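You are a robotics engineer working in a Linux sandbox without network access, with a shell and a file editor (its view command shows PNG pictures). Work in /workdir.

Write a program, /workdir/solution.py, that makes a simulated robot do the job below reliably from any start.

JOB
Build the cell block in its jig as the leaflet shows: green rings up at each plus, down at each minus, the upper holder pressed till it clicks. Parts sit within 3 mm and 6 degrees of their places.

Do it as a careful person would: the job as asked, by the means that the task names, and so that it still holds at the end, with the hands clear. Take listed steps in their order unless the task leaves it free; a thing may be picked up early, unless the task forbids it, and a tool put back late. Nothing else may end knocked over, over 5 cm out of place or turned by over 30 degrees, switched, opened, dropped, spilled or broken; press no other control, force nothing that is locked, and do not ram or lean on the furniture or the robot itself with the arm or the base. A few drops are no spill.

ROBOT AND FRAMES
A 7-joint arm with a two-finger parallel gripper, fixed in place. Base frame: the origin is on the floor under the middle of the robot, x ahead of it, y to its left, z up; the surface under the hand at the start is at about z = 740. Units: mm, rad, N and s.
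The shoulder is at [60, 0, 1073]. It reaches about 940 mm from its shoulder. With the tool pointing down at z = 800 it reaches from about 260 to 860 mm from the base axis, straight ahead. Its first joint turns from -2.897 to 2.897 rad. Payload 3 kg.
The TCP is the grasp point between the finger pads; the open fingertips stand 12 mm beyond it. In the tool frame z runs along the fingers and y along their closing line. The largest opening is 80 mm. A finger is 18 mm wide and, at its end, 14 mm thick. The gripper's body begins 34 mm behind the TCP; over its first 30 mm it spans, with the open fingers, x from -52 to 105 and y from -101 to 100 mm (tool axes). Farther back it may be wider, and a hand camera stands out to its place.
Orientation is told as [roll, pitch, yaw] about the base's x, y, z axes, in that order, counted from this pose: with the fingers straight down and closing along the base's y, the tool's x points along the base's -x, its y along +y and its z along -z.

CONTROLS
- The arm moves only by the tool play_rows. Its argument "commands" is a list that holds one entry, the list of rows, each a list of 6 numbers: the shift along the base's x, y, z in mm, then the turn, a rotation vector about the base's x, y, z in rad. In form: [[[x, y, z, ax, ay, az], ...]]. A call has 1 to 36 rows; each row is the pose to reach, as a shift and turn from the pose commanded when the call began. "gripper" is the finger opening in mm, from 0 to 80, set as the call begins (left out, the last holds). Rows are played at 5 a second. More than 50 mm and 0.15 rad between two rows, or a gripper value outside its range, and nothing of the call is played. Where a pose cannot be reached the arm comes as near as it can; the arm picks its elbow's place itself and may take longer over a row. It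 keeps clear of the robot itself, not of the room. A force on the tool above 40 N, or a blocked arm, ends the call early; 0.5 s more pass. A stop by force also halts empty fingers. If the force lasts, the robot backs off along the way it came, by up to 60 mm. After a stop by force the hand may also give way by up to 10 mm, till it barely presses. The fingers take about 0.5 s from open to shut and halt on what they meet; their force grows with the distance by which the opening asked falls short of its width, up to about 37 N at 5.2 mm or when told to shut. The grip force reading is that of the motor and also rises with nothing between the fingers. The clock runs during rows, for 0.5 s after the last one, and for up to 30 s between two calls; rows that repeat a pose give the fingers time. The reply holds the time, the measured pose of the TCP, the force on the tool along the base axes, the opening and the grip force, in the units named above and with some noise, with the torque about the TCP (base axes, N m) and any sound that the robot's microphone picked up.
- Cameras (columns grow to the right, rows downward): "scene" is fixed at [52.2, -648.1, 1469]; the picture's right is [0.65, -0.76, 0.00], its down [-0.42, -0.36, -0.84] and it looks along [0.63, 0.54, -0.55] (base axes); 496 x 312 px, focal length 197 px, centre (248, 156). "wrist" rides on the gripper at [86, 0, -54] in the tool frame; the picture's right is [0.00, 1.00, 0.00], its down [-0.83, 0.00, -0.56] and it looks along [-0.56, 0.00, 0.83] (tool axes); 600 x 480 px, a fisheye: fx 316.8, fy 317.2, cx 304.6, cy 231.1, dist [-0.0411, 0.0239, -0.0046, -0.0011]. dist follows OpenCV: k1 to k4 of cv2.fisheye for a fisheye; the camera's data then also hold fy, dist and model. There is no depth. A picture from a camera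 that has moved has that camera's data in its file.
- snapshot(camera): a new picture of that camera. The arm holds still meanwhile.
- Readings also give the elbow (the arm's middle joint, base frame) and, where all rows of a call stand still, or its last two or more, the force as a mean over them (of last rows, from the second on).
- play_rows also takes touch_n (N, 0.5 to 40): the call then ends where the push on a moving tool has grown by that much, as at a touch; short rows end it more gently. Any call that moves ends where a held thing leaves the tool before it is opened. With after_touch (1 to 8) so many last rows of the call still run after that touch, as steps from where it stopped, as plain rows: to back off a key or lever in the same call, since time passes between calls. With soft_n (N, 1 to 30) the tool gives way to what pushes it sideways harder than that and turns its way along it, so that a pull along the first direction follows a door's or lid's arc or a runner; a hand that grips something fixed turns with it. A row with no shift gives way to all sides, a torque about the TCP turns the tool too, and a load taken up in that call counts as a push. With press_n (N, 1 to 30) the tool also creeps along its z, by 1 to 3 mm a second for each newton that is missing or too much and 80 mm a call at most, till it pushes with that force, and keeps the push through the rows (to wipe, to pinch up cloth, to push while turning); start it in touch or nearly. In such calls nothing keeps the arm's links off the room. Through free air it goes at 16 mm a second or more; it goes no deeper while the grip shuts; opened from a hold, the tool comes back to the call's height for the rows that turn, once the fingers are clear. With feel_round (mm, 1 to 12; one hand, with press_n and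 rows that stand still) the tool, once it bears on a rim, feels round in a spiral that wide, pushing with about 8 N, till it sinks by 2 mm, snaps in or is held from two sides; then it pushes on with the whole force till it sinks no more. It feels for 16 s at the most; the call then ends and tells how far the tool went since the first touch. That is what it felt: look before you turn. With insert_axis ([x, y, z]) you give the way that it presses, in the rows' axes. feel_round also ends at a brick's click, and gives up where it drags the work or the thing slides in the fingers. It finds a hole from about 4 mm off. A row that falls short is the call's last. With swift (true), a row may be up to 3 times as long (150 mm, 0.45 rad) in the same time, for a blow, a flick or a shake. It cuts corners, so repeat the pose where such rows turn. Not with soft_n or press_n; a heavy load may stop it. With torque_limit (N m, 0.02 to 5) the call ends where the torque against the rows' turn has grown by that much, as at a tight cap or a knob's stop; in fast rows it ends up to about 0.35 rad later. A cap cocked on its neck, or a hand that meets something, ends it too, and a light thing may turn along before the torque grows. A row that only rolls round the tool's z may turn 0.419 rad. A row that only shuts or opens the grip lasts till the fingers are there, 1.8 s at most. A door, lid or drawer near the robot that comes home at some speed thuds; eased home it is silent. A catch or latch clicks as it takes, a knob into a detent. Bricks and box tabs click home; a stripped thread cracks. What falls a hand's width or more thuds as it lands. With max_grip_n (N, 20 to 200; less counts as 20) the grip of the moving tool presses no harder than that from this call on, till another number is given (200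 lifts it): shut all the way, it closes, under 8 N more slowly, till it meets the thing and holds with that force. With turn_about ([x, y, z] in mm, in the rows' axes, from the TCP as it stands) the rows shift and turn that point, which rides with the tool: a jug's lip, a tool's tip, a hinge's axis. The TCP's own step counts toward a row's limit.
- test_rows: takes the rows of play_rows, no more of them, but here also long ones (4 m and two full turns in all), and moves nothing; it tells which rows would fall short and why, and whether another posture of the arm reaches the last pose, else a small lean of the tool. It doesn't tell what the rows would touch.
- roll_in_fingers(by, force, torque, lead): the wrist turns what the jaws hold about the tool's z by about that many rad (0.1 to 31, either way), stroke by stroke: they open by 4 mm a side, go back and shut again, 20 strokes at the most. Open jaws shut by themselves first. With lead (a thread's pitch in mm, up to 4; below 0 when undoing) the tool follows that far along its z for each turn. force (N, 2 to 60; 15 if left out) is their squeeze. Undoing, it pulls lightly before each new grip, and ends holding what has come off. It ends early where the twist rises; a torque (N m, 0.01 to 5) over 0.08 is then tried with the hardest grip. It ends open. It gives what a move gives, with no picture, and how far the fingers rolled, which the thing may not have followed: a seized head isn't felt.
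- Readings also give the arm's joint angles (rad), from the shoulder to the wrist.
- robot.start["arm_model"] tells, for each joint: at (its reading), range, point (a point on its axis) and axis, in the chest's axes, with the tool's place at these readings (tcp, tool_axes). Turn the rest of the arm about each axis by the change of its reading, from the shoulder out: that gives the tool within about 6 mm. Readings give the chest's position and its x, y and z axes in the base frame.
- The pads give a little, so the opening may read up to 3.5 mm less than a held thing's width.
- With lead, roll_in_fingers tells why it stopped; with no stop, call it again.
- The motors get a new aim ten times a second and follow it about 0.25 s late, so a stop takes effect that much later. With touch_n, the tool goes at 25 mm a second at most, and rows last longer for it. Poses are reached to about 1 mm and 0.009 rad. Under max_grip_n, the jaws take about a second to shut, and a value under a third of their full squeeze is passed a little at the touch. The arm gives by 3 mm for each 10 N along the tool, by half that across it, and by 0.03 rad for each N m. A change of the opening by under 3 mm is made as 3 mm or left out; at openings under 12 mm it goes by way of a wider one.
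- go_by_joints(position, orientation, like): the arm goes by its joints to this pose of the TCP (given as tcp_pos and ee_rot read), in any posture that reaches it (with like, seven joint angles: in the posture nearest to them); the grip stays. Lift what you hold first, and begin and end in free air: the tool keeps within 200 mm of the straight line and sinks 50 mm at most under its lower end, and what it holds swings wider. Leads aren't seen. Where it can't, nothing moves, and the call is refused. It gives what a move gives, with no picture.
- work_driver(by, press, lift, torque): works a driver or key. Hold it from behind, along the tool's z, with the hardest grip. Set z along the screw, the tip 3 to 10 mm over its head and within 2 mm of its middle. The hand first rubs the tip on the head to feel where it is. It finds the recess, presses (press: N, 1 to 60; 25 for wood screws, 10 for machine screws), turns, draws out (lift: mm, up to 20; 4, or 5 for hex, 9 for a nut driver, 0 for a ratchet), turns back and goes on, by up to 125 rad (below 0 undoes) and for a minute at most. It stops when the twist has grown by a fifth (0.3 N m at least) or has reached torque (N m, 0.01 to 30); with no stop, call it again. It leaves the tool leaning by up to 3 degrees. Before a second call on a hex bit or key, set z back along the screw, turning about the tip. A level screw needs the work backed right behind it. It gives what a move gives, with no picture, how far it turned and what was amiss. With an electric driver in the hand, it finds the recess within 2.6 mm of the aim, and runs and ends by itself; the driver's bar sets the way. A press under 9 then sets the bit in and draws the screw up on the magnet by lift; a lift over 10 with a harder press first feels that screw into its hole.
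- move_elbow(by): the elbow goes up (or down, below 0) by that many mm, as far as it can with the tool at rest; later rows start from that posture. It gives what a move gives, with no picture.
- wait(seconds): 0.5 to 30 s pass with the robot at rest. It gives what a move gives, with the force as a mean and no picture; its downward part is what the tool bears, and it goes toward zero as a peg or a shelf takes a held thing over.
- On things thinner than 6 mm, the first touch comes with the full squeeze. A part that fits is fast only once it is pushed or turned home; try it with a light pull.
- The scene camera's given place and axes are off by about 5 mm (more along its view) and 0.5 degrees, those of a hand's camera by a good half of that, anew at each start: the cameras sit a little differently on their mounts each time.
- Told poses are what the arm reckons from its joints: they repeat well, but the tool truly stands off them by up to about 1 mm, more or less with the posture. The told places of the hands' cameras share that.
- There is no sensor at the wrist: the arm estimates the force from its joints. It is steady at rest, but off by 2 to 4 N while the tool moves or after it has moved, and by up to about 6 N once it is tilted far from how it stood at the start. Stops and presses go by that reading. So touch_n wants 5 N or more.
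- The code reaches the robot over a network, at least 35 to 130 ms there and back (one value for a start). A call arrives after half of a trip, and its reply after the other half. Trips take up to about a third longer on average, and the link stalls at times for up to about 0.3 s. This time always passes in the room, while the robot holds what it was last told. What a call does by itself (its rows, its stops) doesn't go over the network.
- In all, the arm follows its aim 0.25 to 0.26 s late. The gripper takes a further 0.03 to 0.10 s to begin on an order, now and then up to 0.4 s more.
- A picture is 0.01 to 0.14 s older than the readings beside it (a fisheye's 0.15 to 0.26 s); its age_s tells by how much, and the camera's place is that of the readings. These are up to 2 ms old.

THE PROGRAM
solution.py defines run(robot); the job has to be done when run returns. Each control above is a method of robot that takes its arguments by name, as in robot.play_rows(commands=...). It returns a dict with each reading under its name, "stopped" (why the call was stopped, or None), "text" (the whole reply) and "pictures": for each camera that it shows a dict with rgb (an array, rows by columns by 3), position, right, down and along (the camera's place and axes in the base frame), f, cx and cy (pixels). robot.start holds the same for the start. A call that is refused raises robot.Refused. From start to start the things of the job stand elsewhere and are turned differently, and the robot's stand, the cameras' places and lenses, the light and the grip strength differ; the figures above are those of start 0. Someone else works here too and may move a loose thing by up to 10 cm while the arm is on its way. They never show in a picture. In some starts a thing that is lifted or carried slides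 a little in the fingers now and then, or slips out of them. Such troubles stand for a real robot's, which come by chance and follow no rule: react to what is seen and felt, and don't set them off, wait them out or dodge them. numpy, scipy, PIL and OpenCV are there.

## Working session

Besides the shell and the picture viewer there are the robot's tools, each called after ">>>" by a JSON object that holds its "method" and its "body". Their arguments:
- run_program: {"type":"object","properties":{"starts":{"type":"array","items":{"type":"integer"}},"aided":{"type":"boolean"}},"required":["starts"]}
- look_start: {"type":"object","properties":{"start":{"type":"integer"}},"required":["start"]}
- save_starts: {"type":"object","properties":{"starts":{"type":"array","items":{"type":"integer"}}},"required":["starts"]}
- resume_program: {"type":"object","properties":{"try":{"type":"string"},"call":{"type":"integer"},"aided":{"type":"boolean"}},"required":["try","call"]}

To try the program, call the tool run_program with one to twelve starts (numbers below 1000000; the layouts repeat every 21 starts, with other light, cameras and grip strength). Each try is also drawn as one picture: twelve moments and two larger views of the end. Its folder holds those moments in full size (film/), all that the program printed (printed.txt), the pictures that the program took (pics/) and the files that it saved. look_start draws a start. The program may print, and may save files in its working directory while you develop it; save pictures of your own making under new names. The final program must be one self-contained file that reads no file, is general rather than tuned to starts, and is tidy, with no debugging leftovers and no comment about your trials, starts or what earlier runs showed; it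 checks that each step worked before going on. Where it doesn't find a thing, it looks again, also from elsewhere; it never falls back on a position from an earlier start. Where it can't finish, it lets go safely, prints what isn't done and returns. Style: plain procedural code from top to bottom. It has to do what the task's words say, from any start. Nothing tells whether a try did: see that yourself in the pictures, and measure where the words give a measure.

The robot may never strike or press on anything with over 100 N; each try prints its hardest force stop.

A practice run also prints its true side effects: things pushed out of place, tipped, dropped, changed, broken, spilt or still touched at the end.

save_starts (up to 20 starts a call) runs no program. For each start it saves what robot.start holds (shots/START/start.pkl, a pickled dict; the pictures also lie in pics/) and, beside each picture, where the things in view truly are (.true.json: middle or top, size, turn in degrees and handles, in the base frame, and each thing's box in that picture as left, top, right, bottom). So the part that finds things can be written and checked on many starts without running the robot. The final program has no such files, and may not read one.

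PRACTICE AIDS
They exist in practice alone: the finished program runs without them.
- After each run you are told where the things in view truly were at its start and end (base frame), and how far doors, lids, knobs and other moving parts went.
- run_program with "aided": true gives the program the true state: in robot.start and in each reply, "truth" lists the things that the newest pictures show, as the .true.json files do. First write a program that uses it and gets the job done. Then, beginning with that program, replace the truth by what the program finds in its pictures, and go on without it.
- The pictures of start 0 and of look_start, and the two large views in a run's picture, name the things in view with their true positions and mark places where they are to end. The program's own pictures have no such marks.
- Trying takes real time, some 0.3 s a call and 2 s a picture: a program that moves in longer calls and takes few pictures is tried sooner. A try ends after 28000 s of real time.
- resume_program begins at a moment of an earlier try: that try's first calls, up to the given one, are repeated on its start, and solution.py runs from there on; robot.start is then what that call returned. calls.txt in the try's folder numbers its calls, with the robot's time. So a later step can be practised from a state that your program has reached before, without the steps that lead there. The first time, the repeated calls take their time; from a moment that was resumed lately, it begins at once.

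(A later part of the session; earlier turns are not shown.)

```bash
cd /workdir; cat src/g_plan.py src/h_hand.py
```

```text
# ---------------------------------------------------------------- choosing a grasp

def cloud(kind):
    """Points that fill a thing's shape."""
    clouds = S.setdefault('clouds', {})
    if kind not in clouds:
        points = []
        for part in SHAPES[kind]:
            low, high = np.r_[part['outline'].min(0), part['z'][0]], np.r_[part['outline'].max(0), part['z'][1]]
            axes = [np.linspace(a, b, int((b - a) / 9) + 2) for a, b in zip(low, high)]
            grid = np.stack(np.meshgrid(*axes), -1).reshape(-1, 3)
            edges = part['edges'][:, 0]
            points += [grid[(grid @ part['normals'].T <= part['offsets'] + 0.01).all(1)],
                       edges[(edges[:, 2] > high[2] - 0.01) | (np.arange(len(edges)) % 5 == 0)]]
        clouds[kind] = np.vstack(points)
    return clouds[kind]


def obstacles(middle, *without):
    points = np.vstack([move(item['pose'], cloud(item['kind'])) for item in S['things']
                        if not any(item is other for other in without)])
    return points[np.linalg.norm(points[:, :2] - middle[:2], axis=1) < 330]


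def clearance(T, opening, points):
    """The least distance of fingers, hand, camera and wrist from these points and from the bench."""
    y = opening / 2
    boxes = np.array([[(-9, y, -3), (9, y + 14, 12)], [(-10, y, -34), (10, y + 22, -3)],
                      [(-52, -101, -260), (52, 101, -34)], [(52, -35, -120), (105, 35, -34)]], float)
    wrist = 88 * unit(move(inv(T), SHOULDER) * (1, 1, 0)) - (0, 0, 207)
    up = np.array([T[2, 0], -abs(T[2, 1]), T[2, 2]])
    lowest = T[2, 3] + np.minimum(boxes[:, 0] * up, boxes[:, 1] * up).sum(1).min()
    p = move(inv(T), points[points[:, 2] > lowest - 12])
    gaps = [np.linalg.norm(p - wrist, axis=1).min(initial=82) - 70]
    p[:, 1] = abs(p[:, 1])
    gaps += [np.linalg.norm(np.maximum(np.maximum(low - p, p - high), 0), axis=1).min(initial=12) for low, high in boxes]
    return min(*gaps, 4 * (lowest - TABLE))


def grasp(item, point, yaw, tilt, width, room=12, cost=0.0, drop=0.0, roll=0.0, twist=0.0):
    """A way to hold a thing: the tool at a point, tilted about the fingers' closing line.

    `drop` is how far over its seat the thing has to be let go. With `roll` or `twist` the fingers
    stand askew to the thing, and swing it round by that much as they close.
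    """
    T = tool_pose(point, yaw) @ pose(rotation=turn('y', tilt))
    return {'grip': inv(T) @ item['pose'], 'width': width, 'drop': drop,
            'opening': min(80, width + room + (abs(roll) + abs(twist)) / 2),
            'skew': turn('ZXZ', [yaw + twist, roll, -yaw]),
            'cost': cost + abs(tilt) / 2 + abs(twist) + 2 * abs(roll)}


def tool_on(item, hold):
    """Where the tool has to be for this grasp."""
    T = item['pose'] @ inv(hold['grip'])
    return turned(T, hold['skew'], T[:3, 3])


def either_way(largest, steps=(0, 7, 14, 22, 30, 37, 43, 50)):
    return sorted({side * angle for angle in steps for side in BOTH if angle <= largest})


def cell_grasps(cell, roughly):
    middle, axis = cell['pose'][:3, 3], cell['pose'][:3, 2]
    if end_up(cell):
        top, yaws = middle + 35 * end_up(cell) * axis, range(0, 360, 15)
        return ([grasp(cell, top - (0, 0, depth), yaw, tilt, 21, cost=8 - depth, roll=roll)
                 for depth in (8, 0) for yaw in yaws for tilt in either_way(50 if roughly else 30)
                 for roll in either_way(32 * roughly, (0, 12, 24, 32))]
                + [grasp(cell, top + (0, 0, 3.5), yaw, 0, 21, cost=25, drop=8.5) for yaw in yaws if not roughly])
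    along = np.degrees(np.arctan2(axis[1], axis[0]))
    across = [grasp(cell, middle + x * axis + (0, 0, 6 + abs(tilt) / 30 + high), along + a, tilt, 21,
                    cost=abs(x) / 10 + 3 * high, twist=twist)
              for x in (0, 30, -30) for a in (0, 180) for tilt in either_way(43) for high in (0, 3.5)
              for twist in either_way(30, (0, 15, 30))]
    return across + [grasp(cell, middle + (0, 0, 6 + abs(tilt) / 30), along + a, tilt, 70, cost=15)
                     for a in (90, 270) for tilt in either_way(43)]


def grasps(item, roughly=False):
    """Ways to hold a thing for building it in or, `roughly`, just for bringing it nearer."""
    kind, standing = item['kind'], end_up(item)
    if kind == 'cell':
        return cell_grasps(item, roughly)
    # The grips are worked out on a level copy at the origin; they hold for the thing however it lies.
    copy = thing(kind, pose(rotation=turn('x', 0 if standing else 90)))
    if kind == 'lower holder' and not standing:
        return [grasp(copy, (x, -along, 7), yaw, tilt, 8.7, 16, abs(along - 40) / 4)
                for x in (78, -78) for along in (28, 40, 50) for yaw in (90, 270) for tilt in either_way(43)]
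    if kind == 'lower holder':
        return [grasp(copy, (x, 0, 74.5 + abs(tilt) / 12), yaw, tilt, 4.6, 18)
                for x in (80, -80) for yaw in (90, 270) for tilt in either_way(43 if roughly else 14)]
    if kind == 'upper holder':
        by_a_tab = [grasp(copy, (x, 0, 15 + abs(tilt) / 12 + abs(roll) / 4), yaw, tilt, 14, cost=30, roll=roll, twist=twist)
                    for x in (84, -84) for yaw in (0, 180) for tilt in either_way(37)
                    for roll in either_way(16, (0, 8, 16)) for twist in either_way(20, (0, 20)) if roughly]
        return by_a_tab + [grasp(copy, (x, 0, 14.5 + abs(tilt) / 15), yaw, tilt, 59.5, cost=abs(x) / 3)
                           for x in either_way(62 * roughly, (0, 24.5, 49, 62)) for yaw in (0, 180)
                           for tilt in either_way(37 if roughly else 22)]
    if kind == 'plate':
        return [grasp(copy, (0, 0, 15 + abs(tilt) / 12), yaw, tilt, 14 if yaw % 180 else 0.6, 16, yaw % 180 / 6,
                      twist=twist)
                for yaw in range(0, 360, 90 if roughly else 180) for tilt in either_way(43 if roughly else 30)
                for twist in either_way(30 * (roughly and yaw % 180 == 0), (0, 15, 30))]
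    if not standing:
        return [grasp(copy, (x, -33, high + min(3, abs(tilt) / 6)), yaw, tilt, 65.8, 14,
                      abs(x) / 4 + abs(tilt) + 2 * abs(twist) + 2 * high, twist=twist)
                for x in either_way(60, (0, 20, 40, 60)) for yaw in (0, 180) for tilt in either_way(37)
                for twist in either_way(12, (0, 12)) for high in (11, 13)]
    if not roughly:
        return [grasp(copy, (0, 0, 67), yaw, 0, 1.6, 18, drop=16) for yaw in (0, 180)]
    return [grasp(copy, (x, 0, 66 + abs(tilt) / 12), yaw, tilt, 1.6, 18, abs(x) / 6 + 2 * abs(twist), twist=twist)
            for x in either_way(70, (0, 25, 50, 70)) for yaw in (0, 180) for tilt in either_way(50)
            for twist in either_way(25, (0, 7, 14, 20, 25))]


def rating(T, opening, points):
    """What it costs to put the hand at T; infinite where it cannot go."""
    wrist = angles_of(T)[0] - bearing(T[:3, 3])
    reach = min(reach_left(T), reach_left(above(T)))
    if T[2, 2] > -0.6 or abs(wrist - 45) > 150 or reach < 3:
        return np.inf
    gap = clearance(T, opening, points)
    return np.inf if gap < 1.2 else 40 / gap + abs(wrist - 30) / 60 + 6 * max(0, 8 - reach)


def best_seat(hold, seats, points):
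    """Of the poses that a held thing may end in, the one that suits the hand best: (cost, pose)."""
    return min(((rating(raised(seat, hold['drop'] + 1.5) @ inv(hold['grip']), hold['width'] + 6, points), seat)
                for seat in seats), key=lambda option: option[0])


def times_tried(T):
    """How often the hand has gone for a thing at this place, and from this side."""
    steps = [as_step(inv(T) @ earlier) for earlier in S['tried']]
    return sum(np.linalg.norm(step[:3]) < 15 and np.linalg.norm(step[3:]) < 10 for step in steps)


def choose_grasp(item, seats, options, ignoring=()):
    """The best grasp that serves both for picking a thing up and for setting it on one of the seats."""
    here, there = obstacles(item['pose'][:3, 3], item, *ignoring), obstacles(seats[0][:3, 3], item)
    everything = np.vstack([here, move(item['pose'], cloud(item['kind']))])
    best, choice = np.inf, None
    for hold in sorted(options, key=lambda hold: hold['cost']):
        if hold['cost'] + 6 > best:
            break
        T = tool_on(item, hold)
        cost = hold['cost'] + rating(T, hold['opening'], here)
        way_in = [T] + [raised(backed(T, 45), z) for z in (0, 15, 30, 45, 60)]
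        if (cost + 3 < best and reach_left(above(way_in[1])) > 2
                and all(reach_left(U) > 2 and clearance(U, hold['opening'], everything) > 1.2 for U in way_in)):
            cost += best_seat(hold, seats, there)[0] + 8 * times_tried(T)
            if cost < best:
                best, choice = cost, hold
    return choice



# ---------------------------------------------------------------- picking and placing

# For each kind, heights over its seat: where it hovers for a last look, and where it may first touch.
HOVER = {'lower holder': 30, 'cell': 85, 'board': 90, 'upper holder': 35, 'plate': 30}
ENTRY = {'lower holder': 8, 'cell': 13.5, 'board': 70.5, 'upper holder': 10, 'plate': 3}


def locate(item, views):
    """Measure a thing where it is expected."""
    T, share = refit_loose(item, views)
    debug('locate', item['kind'], T[:3, 3] - item['pose'][:3, 3], round(share, 2))
    if share < 0.4:
        raise Trouble(f"the {item['kind']} is not where it was")
    item['pose'] = T


def locate_from_above(item, views):
    """Edge-on the board looks like the mat, so from above it is followed by its stand."""
    seen = S['stand'] if item['kind'] == 'board' and end_up(item) else item
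    offset = inv(seen['pose']) @ item['pose']
    locate(seen, views)
    item['pose'] = seen['pose'] @ offset


def pick(item, hold):
    """Take two last looks at a thing, come at it along the fingers and grip it."""
    T = tool_on(item, hold)
    S['tried'].append(T)
    yaw, *lean = angles_of(T)
    over, ready, points = within_reach(facing(T[:3, 3], yaw, 150, 8, lean)), backed(T, 45), obstacles(T[:3, 3])
    while over[2, 3] < CRUISE and any(clearance(U, hold['opening'], points) < 10
                                      for U in leg(over, raised(ready, over[2, 3] - ready[2, 3]), 15) + [over]):
        over = raised(over, 15)
    views = [look_from(over, gripper=float(hold['opening']))]
    locate_from_above(item, views)
    ready = backed(tool_on(item, hold), 45)
    glide(raised(ready, max(0, over[2, 3] - ready[2, 3])), ready, pace=20)
    views.append(look())
    locate_from_above(item, views[1:])
    locate_from_above(item, views)
    T = tool_on(item, hold)
    glide(backed(T, 25), touch_n=12)
    settle(backed(T, 25), 0.4)
    if item['kind'] == 'board' and not end_up(item):
        push_down(backed(T, -4), 6)
        S['aim'] = S['tool']
    else:
        glide(T, pace=5, touch_n=12)
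    close_on(item, hold)


def close_on(item, hold):
    """Shut the fingers. They centre and square the thing, so only errors along their faces remain."""
    error = as_step(inv(tool_on(item, hold)) @ S['tool'])
    grip = inv(nudge(error * (1, 0, 1, 0, 1, 0))) @ hold['grip']
    width = fingers(0)
    debug('pick', item['kind'], error, 'width', width, S['reading']['gripper_force'])
    if not -4 < width - hold['width'] < 2:
        raise Trouble(f"the fingers missed the {item['kind']}")
    S['held'] = item
    item.update(hold=hold, grip=grip, pose=S['tool'] @ grip)


def lift():
    glide(raised(S['aim'], 25), pace=8)


def over_the_block(item, view):
    """The board's lit edge is as pale as the mat; over the jig, though, any green will do for it."""
    if item['kind'] != 'board':
        return view
    return dict(view, label=np.where(view['label'] == MAT, PCB, view['label']))


def board_overhang(board, view, height):
    """How much farther toward the camera than expected the held board's green runs, at this height on it."""
    grip, x = board['grip'], np.arange(40, 105, 0.25)
    lines = [[(np.sign(grip[0, 0]) * u, v, height) for u in x] for v in np.arange(-4.5, 4.6, 0.5)]
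    pixels = project(move(inv(camera_of(view)) @ view['tool'] @ grip, lines)).astype(np.float32)
    r, g, b = cv2.split(cv2.remap(view['rgb'], pixels, None, cv2.INTER_LINEAR))
    green = ((g - np.maximum(r, b)) / (g + 20)).max(0) > 0.12
    return x[np.cumsum(green - 0.7).argmax()] - 76.9


def measure_board(board, view):
    """Edge-on, the held board shows just how it stands sideways and where it ends; tells whether it hangs true."""
    grip = board['grip']
    board['pose'] = view['tool'] @ grip
    T, share = fit(board, [over_the_block(board, view)], [0, 1, 0, 0.25, 0, 0.25], nearby(board), (5, 3, 2), inv(grip))
    board['grip'] = inv(view['tool']) @ T
    overhang = board_overhang(board, view, 0)
    debug('board', as_step(board['grip'] @ inv(grip)), round(share, 2), 'overhang', overhang)
    board['grip'] = pose((np.clip(overhang, -8, 8), 0, 0)) @ board['grip']
    return abs(overhang) < 2.5


def measure_grip(item, view):
    """Find how the held thing sits in the fingers: as it was gripped, unless it has clearly slid or swung."""
    item['pose'] = view['tool'] @ item['grip']
    pivot, others, view = inv(item['grip']), nearby(item), over_the_block(item, view)
    trials = [(0, 0, [0.2, 1, 0, 0.6, 0.2, 0.6], 0.0), (0, 0, [0.4, 1, 2, 0.6, 5, 0.6], 0.06)]
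    trials += [(slide, swing, [0.4, 1, 3, 0.6, 5, 0.6], 0.12)
               for slide, swing in [(4 * k, 0) for k in range(5)] + [(0, a) for a in (-16, -8, 8, 16)]]
    fits = []
    for slide, swing, spread, penalty in trials:
        start = raised(view['tool'] @ pose(rotation=turn('y', swing)) @ item['grip'], -slide)
        T, share = fit(thing(item['kind'], start), [view], spread, others, (10, 6, 3, 2) if penalty else (5, 3, 2), pivot)
        fits.append((share - penalty, T))
    share, T = max(fits, key=lambda result: result[0])
    debug('grip', as_step(inv(view['tool']) @ T @ pivot), [round(float(f[0]), 2) for f in fits])
    if share < 0.3:
        raise Trouble(f"the {item['kind']} is not in the fingers as it should be")
    item['pose'], item['grip'] = T, inv(view['tool']) @ T


def measure_base(base, view):
    """Where the view shows the thing that is built on. Its place is noted; its height is known and stays."""
    cells = known('cell', placed=True) if base['kind'] == 'lower holder' else []
    # The upper holder hides all but one end of the block and the jig, which does not tell how they are turned.
    hidden = S['held'] is not None and S['held']['kind'] == 'upper holder'
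    T, share = refit(base, [view], 1.0, 0.5, (6, 4, 3, 2), cells + [S['jig']] * hidden, may_turn=not hidden)
    debug('base', as_step(inv(base['pose']) @ T), round(share, 2))
    if share < 0.3:
        raise Trouble(f"the {base['kind']} is not where it was")
    if not hidden:
        change = levelled(T, base['pose'][2, 3]) @ inv(base['pose'])
        for member in [base] + cells:
            member['pose'] = change @ member['pose']
    return T


def push_down(goal, force, pace=2):
    """Go down toward a pose until the push reaches this force; returns the height that is left."""
    follow(leg(S['aim'], goal, pace) + [goal] * 2, touch_n=force)
    return S['tool'][2, 3] - goal[2, 3]


def thread_board(board, goal):
    """Enter the board between the posts: one corner first, that corner against its post, then the other."""
    grip = board['grip']
    side, seat = np.sign(grip[0, 0]), raised(goal, -board['hold']['drop']) @ grip
    glide(*(seat @ pose((side * shift, 0, height))
            @ turned(np.eye(4), turn('y', side * tilt), np.array([side * 77, 0, 0])) @ inv(grip)
            for shift, height, tilt in ((-2, 73.5, 3), (-2, 65.5, 3), (1.2, 65.5, 3), (1.2, 65.5, 1.5), (1.2, 65, 0),
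                                        (0, 64, 0))), pace=1.5)


def ease_on(goal):
    """Push the upper holder onto the cells, going along wherever its lead-ins steer it; tells whether it is on."""
    for _ in range(4):
        left = push_down(raised(goal, -2), 14) - 2
        debug('down', as_step(inv(goal) @ S['tool']), S['reading']['contact_force'])
        if not 5.5 < left < 8.2:
            break
        goal = pose((S['tool'] - goal)[:3, 3] * (1.2, 1.2, 0)) @ goal
        glide(raised(goal, left + 1.5))
    return left < 7


def lower(item, goal, slack):
    """Lower a held thing into its seat; tells whether it is in, or for a shallow seat within `slack` of that."""
    kind = item['kind']
    if kind == 'upper holder':
        return ease_on(goal)
    if kind == 'board':
        thread_board(item, goal)
        debug('threaded', as_step(inv(goal) @ S['tool']), S['reading']['contact_force'])
    left = push_down(raised(goal, -1), 9) - 1
    debug('down', as_step(inv(goal) @ S['tool']), S['reading']['contact_force'])
    if kind == 'board':
        overhang = board_overhang(item, look(), 54)
        debug('overhang', overhang)
        return left < 4 and abs(overhang) < 4
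    # Feeling round would swing a cell that is held by its very end, and with a plate it would drag the block.
    if item['hold']['drop'] or kind == 'plate':
        return left < slack
    if left > 4:
        follow([S['aim']] * 4, press_n=9, feel_round=3, insert_axis=[0, 0, -1])
        S['aim'] = S['tool']
        debug('felt', as_step(inv(goal) @ S['tool']), [l for l in S['reading']['text'].split('\n') if 'touch' in l])
    return S['tool'][2, 3] < goal[2, 3] + 4


def let_go():
    """Open the fingers a little and draw them off."""
    item, S['held'] = S['held'], None
    fingers(max(item.pop('hold')['width'] + 6, 12))
    lift()


def hover_over(item, base, seats):
    """Carry the held thing over the one of its seats (poses on the thing `base`) that suits the hand best."""
    _, seat = best_seat(item['hold'], [base['pose'] @ seat for seat in seats], obstacles(base['pose'][:3, 3], item))
    travel(raised(seat, HOVER[item['kind']]) @ inv(item['grip']))
    return inv(base['pose']) @ seat


def insert(item, base, seats):
    """Line the held thing up with its seat by sight, and lower it in; where it catches, try a little to the side."""
    kind, seat = item['kind'], hover_over(item, base, seats)
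    for k, aside in enumerate(((0, 0), (0, 0), (0, -0.9), (0, 0.9), (-0.9, 0), (0.9, 0),
                               (-0.8, -0.8), (0.8, 0.8), (-0.8, 0.8), (0.8, -0.8))):
        view = look()
        if kind != 'board':
            measure_grip(item, view)
        elif not measure_board(item, view):
            regrip_board(item)
            seat = hover_over(item, base, seats)
            continue
        under = measure_base(base, view)
        if kind in ('upper holder', 'plate'):
            # The play of the layers adds up, so the upper ones keep toward the middle of the jig.
            under = under @ pose((0, np.clip(move(inv(under), S['jig']['pose'][:3, 3])[1] / 2, -0.8, 0.8), 0))
        T = under @ pose((*aside, 0)) @ seat @ inv(item['grip'])
        glide(raised(T, HOVER[kind]), pace=12)
        if not follow(leg(S['aim'], raised(T, ENTRY[kind] + 3), 5), touch_n=12):
            settle(raised(T, ENTRY[kind] + 3))
            debug('settled', as_step(inv(raised(T, ENTRY[kind] + 3)) @ S['tool']), S['reading']['contact_force'])
            if lower(item, raised(T, item['hold']['drop']), min(1.2 + 0.25 * k, 2.3)):
                item['pose'] = base['pose'] @ seat
                return
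        glide(raised(S['aim'], T[2, 3] + HOVER[kind] - S['aim'][2, 3]), pace=8)
    raise Trouble(f'the {kind} would not go in')


def land(item, seats, force=8):
    """Carry the held thing to one of these poses on the mat, and lower it till it bears."""
    cost, seat = best_seat(dict(item['hold'], drop=0), seats, obstacles(seats[0][:3, 3], item))
    if cost == np.inf:
        raise Trouble(f"there is no way to put the {item['kind']} down")
    travel(raised(seat, 40) @ inv(item['grip']))
    if item['kind'] == 'cell':
        measure_grip(item, look())
    T = seat @ inv(item['grip'])
    glide(raised(T, 40), pace=12, touch_n=12)
    if not follow(leg(S['aim'], raised(T, 15), 5), touch_n=12):
        settle(raised(T, 15), 0.4)
    push_down(raised(T, -force / 4), force, 1.5)
    debug('landed', as_step(inv(T) @ S['tool']), S['reading']['contact_force'])
    item['pose'] = seat


def across_the_block():
    """The poses in which the board lies flat on the cells and juts out over an end of the block."""
    block = known('lower holder', placed=True)[0]['pose']
    return [block @ flat(0, 0, 0, yaw) @ flat(37, 0, 75.5, 90) @ pose(rotation=turn('x', 90)) for yaw in (0, 180)]


def take_by_its_faces(board):
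    """Lay the board, pinched by its edges, across the block; then scoop it up from the side by its upper edge."""
    land(board, across_the_block())
    let_go()
    glide(raised(S['aim'], 50))
    locate(board, [look()])
    board['pose'] = board['pose'] @ pose(rotation=turn('x', -25))
    hold = min((grasp(thing('board', np.eye(4)), (0, 0, 58), yaw, 0, 1.6) for yaw in (0, 180)),
               key=lambda hold: abs(angles_of(tool_on(board, hold))[0] - 45))
    T = tool_on(board, hold)
    travel(backed(T, 45), gripper=70.0)
    settle(S['aim'], 0.5)
    glide(T, pace=5, touch_n=12)
    for opening in (55, 40, 25, 12):
        fingers(opening)
    close_on(board, hold)
    lift()


def regrip_board(board):
    """Stand the held board on the mat, which squares it, and take it anew: from straight above, by its middle."""
    land(board, on_the_mat(board, 1), 12)
    hold = max(grasps(board), key=lambda hold: tool_on(board, hold)[:3, 1] @ S['aim'][:3, 1])
    fingers(12)
    S['held'] = None
    glide(tool_on(board, hold), pace=8)
    settle(tool_on(board, hold), 0.4)
    close_on(board, hold)
    lift()


def on_the_mat(item, sign):
    """The poses in which a thing can be left at a free spot; `sign` tells which end is up, or is 0 to lay it down."""
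    tilts, roll = [90 - 90 * sign], 0 if sign else np.degrees(np.arctan2(*item['pose'][2, :2]))
    if item['kind'] == 'cell' and end_up(item) and not sign:
        # A standing cell cannot be laid flat, but from this slant it falls over.
        tilts = [90 - 50 * end_up(item)]
    if item['kind'] == 'lower holder' and not end_up(item):
        # On its side the holder leans on its posts; it rights itself once it is most of the way up.
        tilts = [15, 30] if sign else [111]
    rests = [pose(rotation=turn('XZ', [tilt, roll])) for tilt in tilts]
    x, y, z = free_spot(item)
    return [flat(x, y, z - move(rest, cloud(item['kind']))[:, 2].min(), yaw) @ rest
            for rest in rests for yaw in range(0, 360, 15)]


def parts_in_the_way(item, seats):
    """The loose parts that have to go before the hand can get at a thing."""
    parts = [part for kind in PARTS if kind != 'board' for part in known(kind, placed=False) if part is not item]
    parts.sort(key=lambda part: np.linalg.norm(part['pose'][:3, 3] - item['pose'][:3, 3]))
    for count in range(6):
        hold = choose_grasp(item, seats, grasps(item, roughly=True), parts[:count])
        if hold is not None:
            return [part for part in parts[:count]
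                    if clearance(tool_on(item, hold), hold['opening'], move(part['pose'], cloud(part['kind']))) < 2]
    raise Trouble(f"the {item['kind']} is out of reach")


def move_aside(item, seats):
    hold = choose_grasp(item, seats, grasps(item, roughly=True))
    if hold is None:
        raise Trouble(f"the {item['kind']} is out of reach")
    debug('nearer', item['kind'], item['pose'][:3, 3], angles_of(tool_on(item, hold)), as_step(pose(rotation=hold['skew']))[3:], seats[0][:3, 3])
    pick(item, hold)
    lift()
    land(item, seats)
    let_go()


def make_room(item, sign):
    for part in parts_in_the_way(item, on_the_mat(item, sign)):
        move_aside(part, on_the_mat(part, end_up(part)))


def bring_nearer(item, sign):
    """Move a thing that is too far off, hemmed in, lying or upside down to where it can be gripped properly."""
    if end_up(item) == -sign:
        make_room(item, 0)
        move_aside(item, on_the_mat(item, 0))
        raise Trouble('a cell stood the wrong way up and has been tipped over')
    if end_up(item) == 0 and choose_grasp(item, on_the_mat(item, sign), grasps(item, roughly=True)) is None:
        make_room(item, 0)
        # The hand can stand a thing up best when the end that has to go up points away from the robot.
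        move_aside(item, [T for T in on_the_mat(item, 0) if sign * T[:2, 2] @ unit(T[:2, 3] - SHOULDER[:2]) > 0.3])
    make_room(item, sign)
    move_aside(item, on_the_mat(item, sign))
    if item['kind'] == 'lower holder':
        item['pose'] = levelled(item['pose'], TABLE)
```

```bash
cd /workdir; cat src/i_job.py; diff src_031/d_fit.py src/d_fit.py; diff src_031/f_find.py src/f_find.py
```

```text
# ---------------------------------------------------------------- the job

def leaflet_steps(signs):
    """What is built in, in order: a name, the kind of part, what it goes on, its poses there, and a cell's sign."""
    steps = [('lower holder', 'lower holder', 'jig', [flat(0, 0, 1.8, yaw) for yaw in (0, 180)], 1)]
    for sign, mark in ((1, 'plus'), (-1, 'minus')):
        steps += [(f'{mark} cell in the {row} row, column {column + 1}', 'cell', 'lower holder',
                   [flat(COLUMNS[column], v, 36.9, yaw) @ pose(rotation=turn('x', 90 - 90 * sign))
                    for yaw in range(0, 360, 15)], sign)
                  for row, v in (('far', 17.5), ('near', -17.5)) for column in range(6) if signs[column] == sign]
    steps += [('board', 'board', 'lower holder', [flat(0, 0, 2, yaw) for yaw in (0, 180)], 1),
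              ('upper holder', 'upper holder', 'lower holder', [flat(0, 0, 62.6, yaw) for yaw in (0, 180)], 1)]
    return steps + [(f'nickel plate {k + 1}', 'plate', 'upper holder', [flat(u, 0, 11.7, yaw) for yaw in (0, 180)], 1)
                    for k, u in enumerate(POCKETS)]


def inspect_board(board):
    """Look at one face of the board from two sides, and measure its upper edge and its stand."""
    middle = move(board['pose'], (0, 0, 25))
    yaw = bearing(middle) + wrap(yaw_of(board['pose']) + 90 - bearing(middle), 180)
    views = [look_from(within_reach(facing(middle, yaw + side, 230, 35))) for side in (-30, 30)]
    locate(board, views)
    S['stand']['pose'], _ = max((refit(thing('stand', board['pose'] @ pose((u, 0, -7.5))), views, reaches=(12, 6, 3, 2))
                                 for u in (0, -15, 15, -30, 30)), key=lambda result: result[1])
    T, _ = fit(board, views, [2, 2, 0.3, 1.5, 0, 1], nearby(board), (5, 3, 2))
    debug('inspect', as_step(inv(board['pose']) @ T), as_step(inv(T) @ S['stand']['pose']))
    board['pose'] = levelled(T @ pose((0, 0, 60)), TABLE + 7.5)


def choose_part(kind, seats, sign):
    """A loose part for these seats and the grasp for it. The farthest part that will do goes first."""
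    parts = sorted(known(kind, placed=False), key=lambda item: -radius(item['pose'][:3, 3]))
    if not parts:
        raise Trouble(f'no {kind} was found')
    for item in parts:
        if end_up(item) == sign:
            if kind == 'board':
                inspect_board(item)
            hold = choose_grasp(item, seats, grasps(item))
            if hold is not None:
                return item, hold
    # A cell that stands the other way up is turned over only if it is not needed as it is.
    spare = [item for item in parts if end_up(item) != -sign
             or sum(end_up(other) == -sign for other in known(kind)) > PARTS[kind] / 2]
    if not spare:
        raise Trouble(f'no {kind} for this place was found')
    item = min(spare, key=lambda item: (-sign * end_up(item), radius(item['pose'][:3, 3])))
    if kind == 'board':
        return item, choose_grasp(item, on_the_mat(item, 1) if end_up(item) else across_the_block(), grasps(item, True))
    bring_nearer(item, sign)
    return None, None


def clicked():
    return bool(S['heard'] & {'snap', 'click'})


def press_home(holder):
    """Press on the upper holder with the shut fingers, keeping it in the middle of the block, till it clicks.

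    If it does not, its pose is left as it was seen, so that it can be taken off again.
    """
    glide(raised(S['aim'], 25))
    seen, share = refit(thing(holder['kind'], raised(holder['pose'], 4)), [look()], 2.0, 3.0)
    debug('resting', seen[:3, 3] - holder['pose'][:3, 3], round(share, 2))
    if share < 0.4:
        raise Trouble('the upper holder does not sit on the cells')
    if seen[2, 3] > holder['pose'][2, 3] + 8.5:
        holder['pose'] = seen
        return
    middle = tool_pose(move(holder['pose'], (0, 0, 23.7)), angles_of(S['aim'])[0])
    T = pose((seen - holder['pose'])[:3, 3] * (1, 1, 0)) @ middle
    fingers(0)
    glide(raised(T, 10), pace=8, touch_n=12)
    settle(raised(T, 10), 0.4)
    rest = S['reading']['contact_force'][2]
    for height in range(3, -14, -2):
        stopped = follow([raised(T, height)] * 3)
        push = S['reading']['contact_force'][2] - rest
        debug('press', height, (S['tool'] - middle)[:3, 3], S['reading']['contact_force'])
        if stopped or clicked() or push > 30:
            break
        if push > 3:
            T = pose((middle - S['tool'])[:3, 3] * (0.7, 0.7, 0)) @ T
    for pace in (2, 5):
        if not clicked():
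            glide(raised(T, 10))
            push_down(raised(T, -20), 38, pace)
            debug('hard press', (S['tool'] - middle)[:3, 3], S['reading']['contact_force'])
    glide(raised(middle, 15), pace=8)
    if not clicked():
        holder['pose'] = seen


def sits(item, views):
    """Whether the views show a thing where it belongs. If so, it counts as built in."""
    T, share = refit(item, [over_the_block(item, view) for view in views], rise=2.0)
    off = T[:3, 3] - item['pose'][:3, 3]
    debug('placed', off, as_step(inv(item['pose']) @ T)[3:], round(share, 2))
    if share > 0.4 and np.linalg.norm(off[:2]) < 3 and abs(off[2]) < 4:
        item['placed'] = True
        if item['kind'].endswith('holder'):
            yaw = yaw_of(S['jig']['pose'])
            item['pose'] = flat(*T[:2, 3], item['pose'][2, 3], yaw + wrap(yaw_of(T) - yaw, 180))
    return 'placed' in item


def inspect_block(holder):
    """Look straight down on the block, and measure where it stands."""
    middle = np.r_[holder['pose'][:2, 3], TABLE + 82]
    yaw = bearing(middle) + 30 + wrap(yaw_of(holder['pose']) - bearing(middle) - 30, 180)
    view = look_from(facing(middle, yaw, 170, 25), gripper=80.0)
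    measure_base(holder, view)
    S['jig']['pose'], _ = refit(S['jig'], [view], 1.0, 0.3, (5, 3, 2), may_turn=False)
    return view


def confirm(item, base):
    """Check by sight, if need be from several sides, that a thing sits where it was put."""
    glide(raised(S['aim'], 25))
    views, middle, seat = [look()], item['pose'][:3, 3], inv(base['pose']) @ item['pose']
    if sits(item, views):
        return
    views += [inspect_block(base)] + [look_from(facing(middle, bearing(middle) + yaw, 220, 20)) for yaw in (60, -30)]
    item['pose'] = base['pose'] @ seat
    if not sits(item, views):
        raise Trouble(f"the {item['kind']} does not sit in its place")


def build_in(kind, base_kind, seats, sign):
    base = known(base_kind, placed=True)[0]
    straighten_arm()
    if kind in ('upper holder', 'plate'):
        inspect_block(base)
    for _ in range(2):
        item, hold = choose_part(kind, [base['pose'] @ seat for seat in seats], sign)
        if hold is not None:
            break
    else:
        raise Trouble(f'the {kind} cannot be gripped')
    debug('PART', kind, item['pose'][:3, 3], angles_of(tool_on(item, hold)), inv(hold['grip'])[:3, 3])
    for _ in range(3):
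        pick(item, hold)
        lift()
        if kind == 'board' and not end_up(item):
            take_by_its_faces(item)
        if kind == 'board' and not hold['drop']:
            regrip_board(item)
        S['heard'] = set()
        insert(item, base, seats)
        let_go()
        if kind == 'upper holder' and not clicked():
            press_home(item)
        if kind != 'upper holder' or clicked():
            return confirm(item, base)
        print('The upper holder has not clicked; it is taken off and set on again.')
    raise Trouble('the upper holder does not click')


def clear_hand():
    """After a step went wrong: put down what is still held, and raise the hand."""
    item = S['held']
    if item is not None and S['reading']['opening'] > item['hold']['width'] - 4:
        try:
            glide(above(S['aim']), pace=12)
            item['pose'] = S['aim'] @ item['grip']
            land(item, on_the_mat(item, end_up(item)))
        except Trouble:
            if S['held'] is not None:
                push_down(raised(S['aim'], TABLE - S['aim'][2, 3]), 8, 5)
    S['held'] = None
    fingers(min(80, max(S['reading']['opening'] + 8, 14)))
    follow(leg(S['aim'], above(S['aim']), 12))
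    follow(leg(S['aim'], tool_pose(polar(560, bearing(S['aim'][:3, 3]), 980), angles_of(S['aim'])[0]), 25))


def prepare(robot):
    """Find the jig, calibrate on it and survey the bench; returns the steps to do."""
    S.update(robot=robot, held=None, heard=set(), tried=[], surveys=-1)
    note(robot.start)
    S['aim'] = S['tool']
    learn_camera(robot.start['pictures']['wrist'], S['tool'])
    jig = S['jig'] = find_jig(make_view(robot.start['pictures']['wrist'], robot.start['opening']))
    straighten_arm()
    steps = leaflet_steps(read_marks(jig, calibrate(jig)))
    jig['placed'], S['things'] = True, [jig]
    take_stock()
    return steps


def look_in_seat(kind, base_kind, seats, sign):
    """Look for a missing part in its seat, and tell whether it sits there. If it rests higher, it counts as loose."""
    item = thing(kind, known(base_kind, placed=True)[0]['pose'] @ seats[0])
    middle = item['pose'][:3, 3]
    views = [look_from(facing(middle, bearing(middle) + yaw, 220, 20), gripper=80.0) for yaw in (60, -30)]
    if kind != 'upper holder' and sits(item, views):
        S['things'].append(item)
        return True
    T, share = max((refit(thing(kind, raised(item['pose'], height)), views, rise=3.0, may_tilt=True)
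                    for height in (3, 8, 13)), key=lambda result: result[1])
    debug('in seat', as_step(inv(item['pose']) @ T), share)
    if share > 0.5:
        S['things'].append(thing(kind, T))
    return False


def do_step(name, kind, *where):
    """Do one step; after a mishap, take stock anew and try again."""
    for attempt in range(9):
        try:
            if attempt:
                clear_hand()
                take_stock()
                if len(known(kind)) < PARTS[kind] and look_in_seat(kind, *where):
                    return
                debug(checkpoint('stock'))
            debug('STEP', name)
            return build_in(kind, *where)
        except Trouble as trouble:
            print(f'{name}: {trouble}')
    raise Trouble(f'gave up on the {name}')


def run(robot):
    steps = [('whole block',)]
    try:
        steps = prepare(robot)
        while steps:
            debug(checkpoint(steps=steps))
            do_step(*steps[0])
            steps.pop(0)
        print('The cell block is built.')
    except (Trouble, robot.Refused) as trouble:
        print(f'Stopped: {trouble}. Not done:', '; '.join(step[0] for step in steps))
    try:
        clear_hand()
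    except (Trouble, robot.Refused) as trouble:
        print(f'The hand could not be cleared: {trouble}')
183c183
<     'lying cell': (TABLE + 11, range(0, 180, 6), blot(PURPLE, 35, 10)),
---
>     'stray cell': (TABLE + 17, [0], [patch(PURPLE, 1, [disc(14)]), patch(PURPLE, 0, [disc(35)])]),
61,62c61
<         glide(tool_pose(polar(distance, azimuth, 1020), azimuth))
<         views.append(look())
---
>         views.append(look_from(tool_pose(polar(distance, azimuth, 1020), azimuth)))
85a85,94
> def without(view, items):
>     """The view with these things blotted out."""
>     label = view['label'].copy()
>     for item in items:
>         points = move(inv(camera_of(view)) @ item['pose'], 1.1 * cloud(item['kind']))
>         if points[:, 2].min() > 20:
>             cv2.fillConvexPoly(label, cv2.convexHull(np.rint(project(points)).astype(np.int32)), HIDDEN)
>     return dict(view, label=label)
> 
> 
87,88c96,98
<     """1 for a thing the right way up, -1 for one upside down, 0 for one on its side."""
<     return int(round(item['pose'][2, 2] / 1.4))
---
>     """1 for a thing the right way up, -1 for one upside down, 0 for one on its side or for a leaning cell."""
>     up = item['pose'][2, 2]
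>     return int(np.sign(up)) if abs(up) > (0.97 if item['kind'] == 'cell' else 0.7) else 0
99,100c109,111
<     """Whether the white band shows at that end of a lying cell which is taken for plus."""
<     return colour_share(views, move(raised(cell, 10.3), [(0, 0, z) for z in (27, 28.6, 30)]), GREY) > 0.7
---
>     """Whether the white band shows at that end of a cell which is taken for plus."""
>     sight = unit(move(inv(cell), camera_of(views[0])[:3, 3]) * (1, 1, 0))
>     return colour_share(views[:1], move(cell, 10.3 * sight + [(0, 0, z) for z in (27, 28.6, 30)]), GREY) > 0.6
106c117,118
<     T, share = refit(item, views, may_tilt=lying and kind == 'lower holder')
---
>     askew = 0.04 < abs(item['pose'][2, 2]) < 0.997
>     T, share = refit(item, views, rise=3.0 if askew else 0.6, may_tilt=askew)
116c128,143
< def guesses(pattern, x, y, yaw):
---
> def sleeve_line(x, y, views):
>     """The middle and the axis of a cell near this place: the line that best keeps to its colour in all the views."""
>     random = np.random.default_rng(0)
>     maps = [dict(view, label=cv2.GaussianBlur((view['label'] == PURPLE) + 0.3 * (view['label'] == HIDDEN), (0, 0), 4))
>             for view in (without(view, known('cell')) for view in views)]
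>     lines = np.array([[(x, y, TABLE + 25), (0, 0, 0)]])
>     for shift, swing in ((22, 1), (8, 0.3), (4, 0.12), (2, 0.06)):
>         lines = lines[random.integers(len(lines), size=6000)] + random.normal(size=(6000, 2, 3)) * [[shift], [swing]]
>         lines[:, 1] = unit(lines[:, 1])
>         points = lines[:, :1] + np.linspace(-31, 31, 9)[:, None] * lines[:, 1:]
>         score = sum(np.sqrt(labels_at(view, project(move(inv(camera_of(view)), points)))).sum(1) for view in maps)
>         lines = lines[np.argsort(-score * (points[..., 2].min(1) > TABLE))[:30]]
>     return lines[0]
> 
> 
> def guesses(pattern, x, y, yaw, views):
121,122c148,153
<     if pattern == 'lying cell':
<         return 'cell', [flat(x, y, TABLE + 10.3, yaw + a) @ pose((5, 0, 0), turn('y', 90)) for a in (0, 180)]
---
>     if pattern == 'stray cell':
>         middle, axis = sleeve_line(x, y, views)
>         yaw, tilt = np.degrees([np.arctan2(axis[1], axis[0]), np.arccos(axis[2])])
>         rests = [(middle[2], tilt), (TABLE + 10.3, 90) if abs(axis[2]) < 0.7 else (TABLE + 35, 180 * (axis[2] < 0))]
>         return 'cell', [pose((*middle[:2], z), turn('ZY', [yaw, tilt + flip])) @ pose((0, 0, 3))
>                         for z, tilt in rests for flip in (0, 180)]
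176,177c207,209
<     """A place on the bare mat, in easy reach and far from the other things."""
<     middle = bearing(S['jig']['pose'][:3, 3])
---
>     """A place on the bare mat, in easy reach and far from the other things and from the bench's front edge."""
>     jig = S['jig']['pose']
>     middle = bearing(jig[:3, 3])
183c215,216
<         return room + 200 * bare - abs(radius(spot) - 560) / 5 - abs(bearing(spot) - middle) / 2
---
>         forward = max(0, -60 - move(inv(jig), spot)[1])
>         return room + 200 * bare - forward / 2 - abs(radius(spot) - 560) / 5 - abs(bearing(spot) - middle) / 2
```

```bash
cd /workdir; cat dev/t67.py dev/t68.py dev/ld.py dev/main.py dev/mk.py dev/drop.py dev/t48.py
```

```text
__name__='x'
exec(open('dev/t42.py').read())
import zlib
def state(run,c): return pickle.loads(zlib.decompress(open(f'runs/{run}/state_{c}.pkl','rb').read()))
def without(view, items):
    label=view['label'].copy(); seen=inv(camera_of(view))
    for item in items:
        points=move(seen@item['pose'],cloud(item['kind'])*1.1)
        if points[:,2].min()>20:
            cv2.fillConvexPoly(label,cv2.convexHull(np.rint(project(points)).astype(np.int32)),HIDDEN)
    return dict(view,label=label)
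CASES=pickle.load(open('dev/cases.pkl','rb'))
if len(sys.argv)>1 and sys.argv[1]=='show':
  ims=[]; cur=None
  for run,c,p,n,odd in CASES:
    if n==12 or (run[-2:] in('59','72') and c>400) or (run[-2:]=='55' and c in (310,362)): continue
    if cur!=run: D=load(run); cur=run
    st=state(run,c); S['things']=st['things']; S['jig']=st['jig']; V=views_of(D,survey_idx(D,p))
    best=(0,None)
    for v in V:
        m=without(v,known('cell'))
        nn,lab,stt,cen=cv2.connectedComponentsWithStats((m['label']==PURPLE).astype(np.uint8))
        for k in range(1,nn):
            d=rays(cen[k])@camera_of(v)[:3,:3].T
            if stt[k,4]>best[0] and d[2]<-.5: best=(stt[k,4],v,cen[k].astype(int))
    if best[1] is None: print(run,c,'nothing'); continue
    u,w=best[2]; half=70; im=np.pad(np.clip(best[1]['rgb'][...,::-1],0,255).astype(np.uint8),((half,half),(half,half),(0,0)))
    im=cv2.resize(im[w:w+2*half,u:u+2*half],None,fx=1.8,fy=1.8,interpolation=cv2.INTER_CUBIC); cv2.putText(im,f'{run[-2:]}:{c} {best[0]}',(3,14),0,.5,(255,255,255),2); ims.append(im)
  tile(ims,5)
sys=__import__('sys'); args=sys.argv[1:]; sys.argv=sys.argv[:1]
exec(open('dev/t67.py').read())
def debug(*a): pass
cur=None
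for run,c,p,n,odd in CASES[int(args[0])::2]:
    if run<'032' or (run[-2:] in('59','72') and c>400): continue
    st=state(run,c); old=[t for t in st['things'] if t['kind']=='cell' and not end_up(t)]
    if n==12 and not old: continue
    if cur!=run: D=load(run); cur=run
    S['things']=[t for t in st['things'] if not any(t is o for o in old)]; S['jig']=st['jig']; V=views_of(D,survey_idx(D,p))
    t0=time.time(); M=[without(v,known('cell')) for v in V]
    C=search(M,'stray cell',polar(600,bearing(S['jig']['pose'][:3,3])-8,0),640,0.15)
    print(run[-2:],c,'want',12-len(known('cell')),'old',[ (t['pose'][:3,3].round(),t['pose'][:3,2].round(2)) for t in old].__repr__().replace('array',''))
    for sc,x,y,yaw in C[:12-len(known('cell'))+1]:
        show=best_views(V,np.array([x,y,757.]),4)
        k,P=guesses('stray cell',x,y,yaw,show)
        R=[refit_loose(thing(k,T),show[:3]) for T in P]
        b=[band_shows(T,show) for T,s in R]; j=int(np.argmax([s+.2*bb for (T,s),bb in zip(R,b)]))
        print('     ',f'{sc:.2f}',x.round(),y.round(),R[j][0][:3,3].round(),R[j][0][:3,2].round(2),[f'{s:.2f}'+'b'*int(bb) for (T,s),bb in zip(R,b)],f'{time.time()-t0:.0f}s',flush=True)
import glob, pickle, sys, os
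os.chdir('/workdir')
for f in sorted(glob.glob('/workdir/src/*.py')): exec(compile(open(f).read(), f, 'exec'), globals())
PAL={MAT:(60,110,60),PURPLE:(200,0,200),BLUE:(255,80,0),ORANGE:(0,140,255),YELLOW:(0,255,255),RED:(0,0,255),BLACK:(0,0,0),GREY:(200,200,200),PCB:(0,255,0),RING:(200,255,150),HIDDEN:(90,60,60)}
def paint(l):
    o=np.zeros(l.shape+(3,),np.uint8)
    for k,c in PAL.items(): o[l==k]=c
    return o
def tile(ims, cols, path='dev/a.png'):
    ims=[i if i.ndim==3 else np.dstack([i]*3) for i in ims]
    h = max(i.shape[0] for i in ims); w = max(i.shape[1] for i in ims)
    ims = [np.pad(i, ((0, h - i.shape[0]), (0, w - i.shape[1]), (0, 0))) for i in ims]
    while len(ims) % cols: ims.append(np.zeros_like(ims[0]))
    cv2.imwrite(path, np.vstack([np.hstack(ims[i:i + cols]) for i in range(0, len(ims), cols)]))
import time, json
def startpic(s):
    d=pickle.load(open(f'shots/{s}/start.pkl','rb'))
    return d
def toolof(r): return pose(r['tcp_pos'], Rotation.from_euler('xyz', r['ee_rot']).as_matrix() @ FINGERS_DOWN)
def begin(s):
    d=startpic(s); learn_camera(d['pictures']['wrist'], toolof(d)); return d
TRUTH=pickle.load(open('dev/truth.pkl','rb'))
def overlay(view,items,others=(),sc=3,pad=15,g=.8,reach=2,crop=None):
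    O=[outline(view,it,list(items)+list(others)) for it in items]
    uv=np.vstack([o[1] for o in O])
    if not len(uv): return np.zeros((5,5,3),np.uint8)
    x0,y0=np.maximum(uv.min(0)-pad,0).astype(int); x1,y1=np.minimum(uv.max(0)+pad,[600,480]).astype(int)
    if crop: x0,y0,x1,y1=crop
    im=(255*np.clip(view['rgb'][y0:y1,x0:x1,::-1]/255.,0,1)**g).astype(np.uint8)
    im=cv2.resize(im,None,fx=sc,fy=sc,interpolation=cv2.INTER_CUBIC)
    for P,px,n,c in O:
        if not len(P): continue
        out,ok=find_edges(view,px,n,c,reach)
        for (u,v),o,k in zip(px,out,ok):
            cv2.circle(im,(int(((u-x0+.5)*sc-.5)*16),int(((v-y0+.5)*sc-.5)*16)),16,(0,0,255) if k and abs(o)<.6 else (0,255,255) if k else (255,255,0),-1,cv2.LINE_AA,4)
    return im
np.set_printoptions(precision=2,suppress=True,linewidth=170)
def survey_of(s,run='008'):
    begin(s); L,T=pickle.load(open(f'runs/{run}_start{s}/views.pkl','rb'))
    return [make_view(p,p.get('opening',80)) for t,p in L],T
def load(run):
    D=pickle.load(open(glob.glob(f'runs/{run}/log.pkl')[0],'rb')); S['lens']=D['lens']; S['mount']=D['mount']; S['mount error']=D['err']
    S['rays']=rays(np.dstack(np.meshgrid(np.arange(600),np.arange(480))).astype(float))
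    return D
def views_of(D,idx=None):
    return [make_view(D['pics'][i],D['pics'][i]['opening']) for i in (range(len(D['pics'])) if idx is None else idx)]
def desc(T):
    z=T[:3,2]; return f'[{T[0,3]:.2f} {T[1,3]:.2f} {T[2,3]:.2f} yaw {yaw_of(T):.2f} tilt {np.degrees(z[0]):.2f} {np.degrees(z[1]):.2f}]'
def debug(*a): print(*a)
_load=load
def load(run):
    D=_load(run)
    if int(run[:3])<=23: S['mount error']=D['err']=as_step(S['mount']@nudge(D['err'])@inv(S['mount']))
    return D
def recal(D,spread=(0.1,0.05,0.1,.7,.7,.7)):
    V=views_of(D,range(1,6)); j=[t for t in D['things'] if t['kind']=='jig'][0]
    S['mount error']=np.r_[camera_shift(V),0,0,0]
    return fit(thing('jig',flat(*j['pose'][:2,3],748.2,yaw_of(j['pose']))),V,[8,8,.2,.15,.15,3],reaches=(8,5,3,2,2),mount_spread=np.array(spread))
def raw(D,i):
    return np.clip(balance(D['pics'][i]['rgb'].astype(np.float32))[...,::-1],0,255).astype(np.uint8)
def closeup(D,idx,point,half=90,sc=2,n=1):
    V=views_of(D,idx); out=[]
    for v in best_views(V,np.array(point,float),n):
        u,w=project(move(inv(camera_of(v)),point)).astype(int); im=np.pad(np.clip(v['rgb'][...,::-1],0,255).astype(np.uint8),((half,half),(half,half),(0,0)))
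        out.append(cv2.resize(im[w:w+2*half,u:u+2*half],None,fx=sc,fy=sc,interpolation=cv2.INTER_CUBIC))
    return out
def last(D,n=11): return range(len(D['pics'])-n,len(D['pics']))
_run, _prepare = run, prepare
def prepare(robot):
    if RESUME:
        restore(robot); S.setdefault('heard',set()); S.setdefault('tried',[]); return S['steps']
    return _prepare(Proxy(robot))
def run(robot):
    import sys, io
    out=sys.stdout; log=open('full.txt','w')
    class Tee:
        def write(s,t):
            log.write(t); log.flush()
        def flush(s): pass
    sys.stdout=Tee()
    try: _run(robot); debug('END', S['reading']['t'])
    finally:
        sys.stdout=out; dump()
        lines=open('full.txt').read().split('\n')
        print('\n'.join(l[:150] for l in lines if l and not l.startswith(('[','chest','stopped in')))[-500:])
import sys,glob,base64,zlib
"""mk.py main.py [run call]"""
s=''.join(open(f).read() for f in sorted(glob.glob('/workdir/src/*.py')))+open('/workdir/dev/hook.py').read()
if len(sys.argv)>2:
    d=open(glob.glob(f'/workdir/runs/{sys.argv[2]}/state_{sys.argv[3]}.pkl')[0],'rb').read()
    s+=f'RESUME=({sys.argv[3]},{base64.b64encode(d)!r})\n'
    s+=f'OLD={int(sys.argv[2][:3])<=23}\n'
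open('/workdir/solution.py','w').write(s+open(sys.argv[1]).read())
# dev only: lets go of things on purpose, to practise the recovery
_follow, _lift = follow, lift
DROP={'armed':False,'n':0,'kinds':set(),'rng':None}
def lift():
    it=S['held']
    if it is not None:
        if DROP['rng'] is None: DROP['rng']=np.random.default_rng(int(abs(S['mount error'][0])*1e6)+SEED)
        p=P_CELL if it['kind']=='cell' else 0.0 if it['kind'] in DROP['kinds'] else P_PLATE if it['kind']=='plate' else P_OTHER
        DROP['armed']=DROP['rng'].random()<p
    _lift()
def follow(path, **o):
    if DROP['armed'] and S['held'] is not None and len(path)>11:
        DROP['armed']=False; it=S['held']; DROP['kinds'].add(it['kind'])
        k=int(DROP['rng'].integers(3,9)) if DROP['rng'].random()<0.8 else 1
        _follow(path[:k],**o); debug('FORCED DROP',it['kind'],S['tool'][:3,3])
        S['held']=None; _follow(path[k:k+4],gripper=float(min(80,max(it['hold']['width']+8,14))))
        raise Trouble(f"the {it['kind']} was dropped on purpose")
    return _follow(path, **o)
__name__='x'
exec(open('dev/t42.py').read())
import zlib
def debug(*a): pass
run=sys.argv[1]; D=load(run)
for p in surveys(run)[:int(sys.argv[2])]:
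    idx=survey_idx(D,p); V=views_of(D,idx)
    th=D['pics'][idx[0]]['things']; S['things']=[t for t in th if 'placed' in t]; S['jig']=S['things'][0]; S['tried']=[]
    survey=lambda jig: V
    t=time.time(); take_stock()
    print(run,p,{k:len(known(k)) for k in PARTS},[ (t['kind'],desc(t['pose'])) for t in S['things'] if end_up(t)==0],round(time.time()-t))
    for it in S['things']:
        if end_up(it)==0 and it['kind']=='lower holder':
            for sign in (1,0):
                t=time.time(); seats=on_the_mat(it,sign); h=choose_grasp(it,seats,grasps(it,True))
                print(sign,None if h is None else (inv(h['grip'])[:3,3],angles_of(tool_on(it,h)),angles_of(best_seat(h,seats,obstacles(seats[0][:3,3],it))[1]@inv(h['grip']))),time.time()-t)
```

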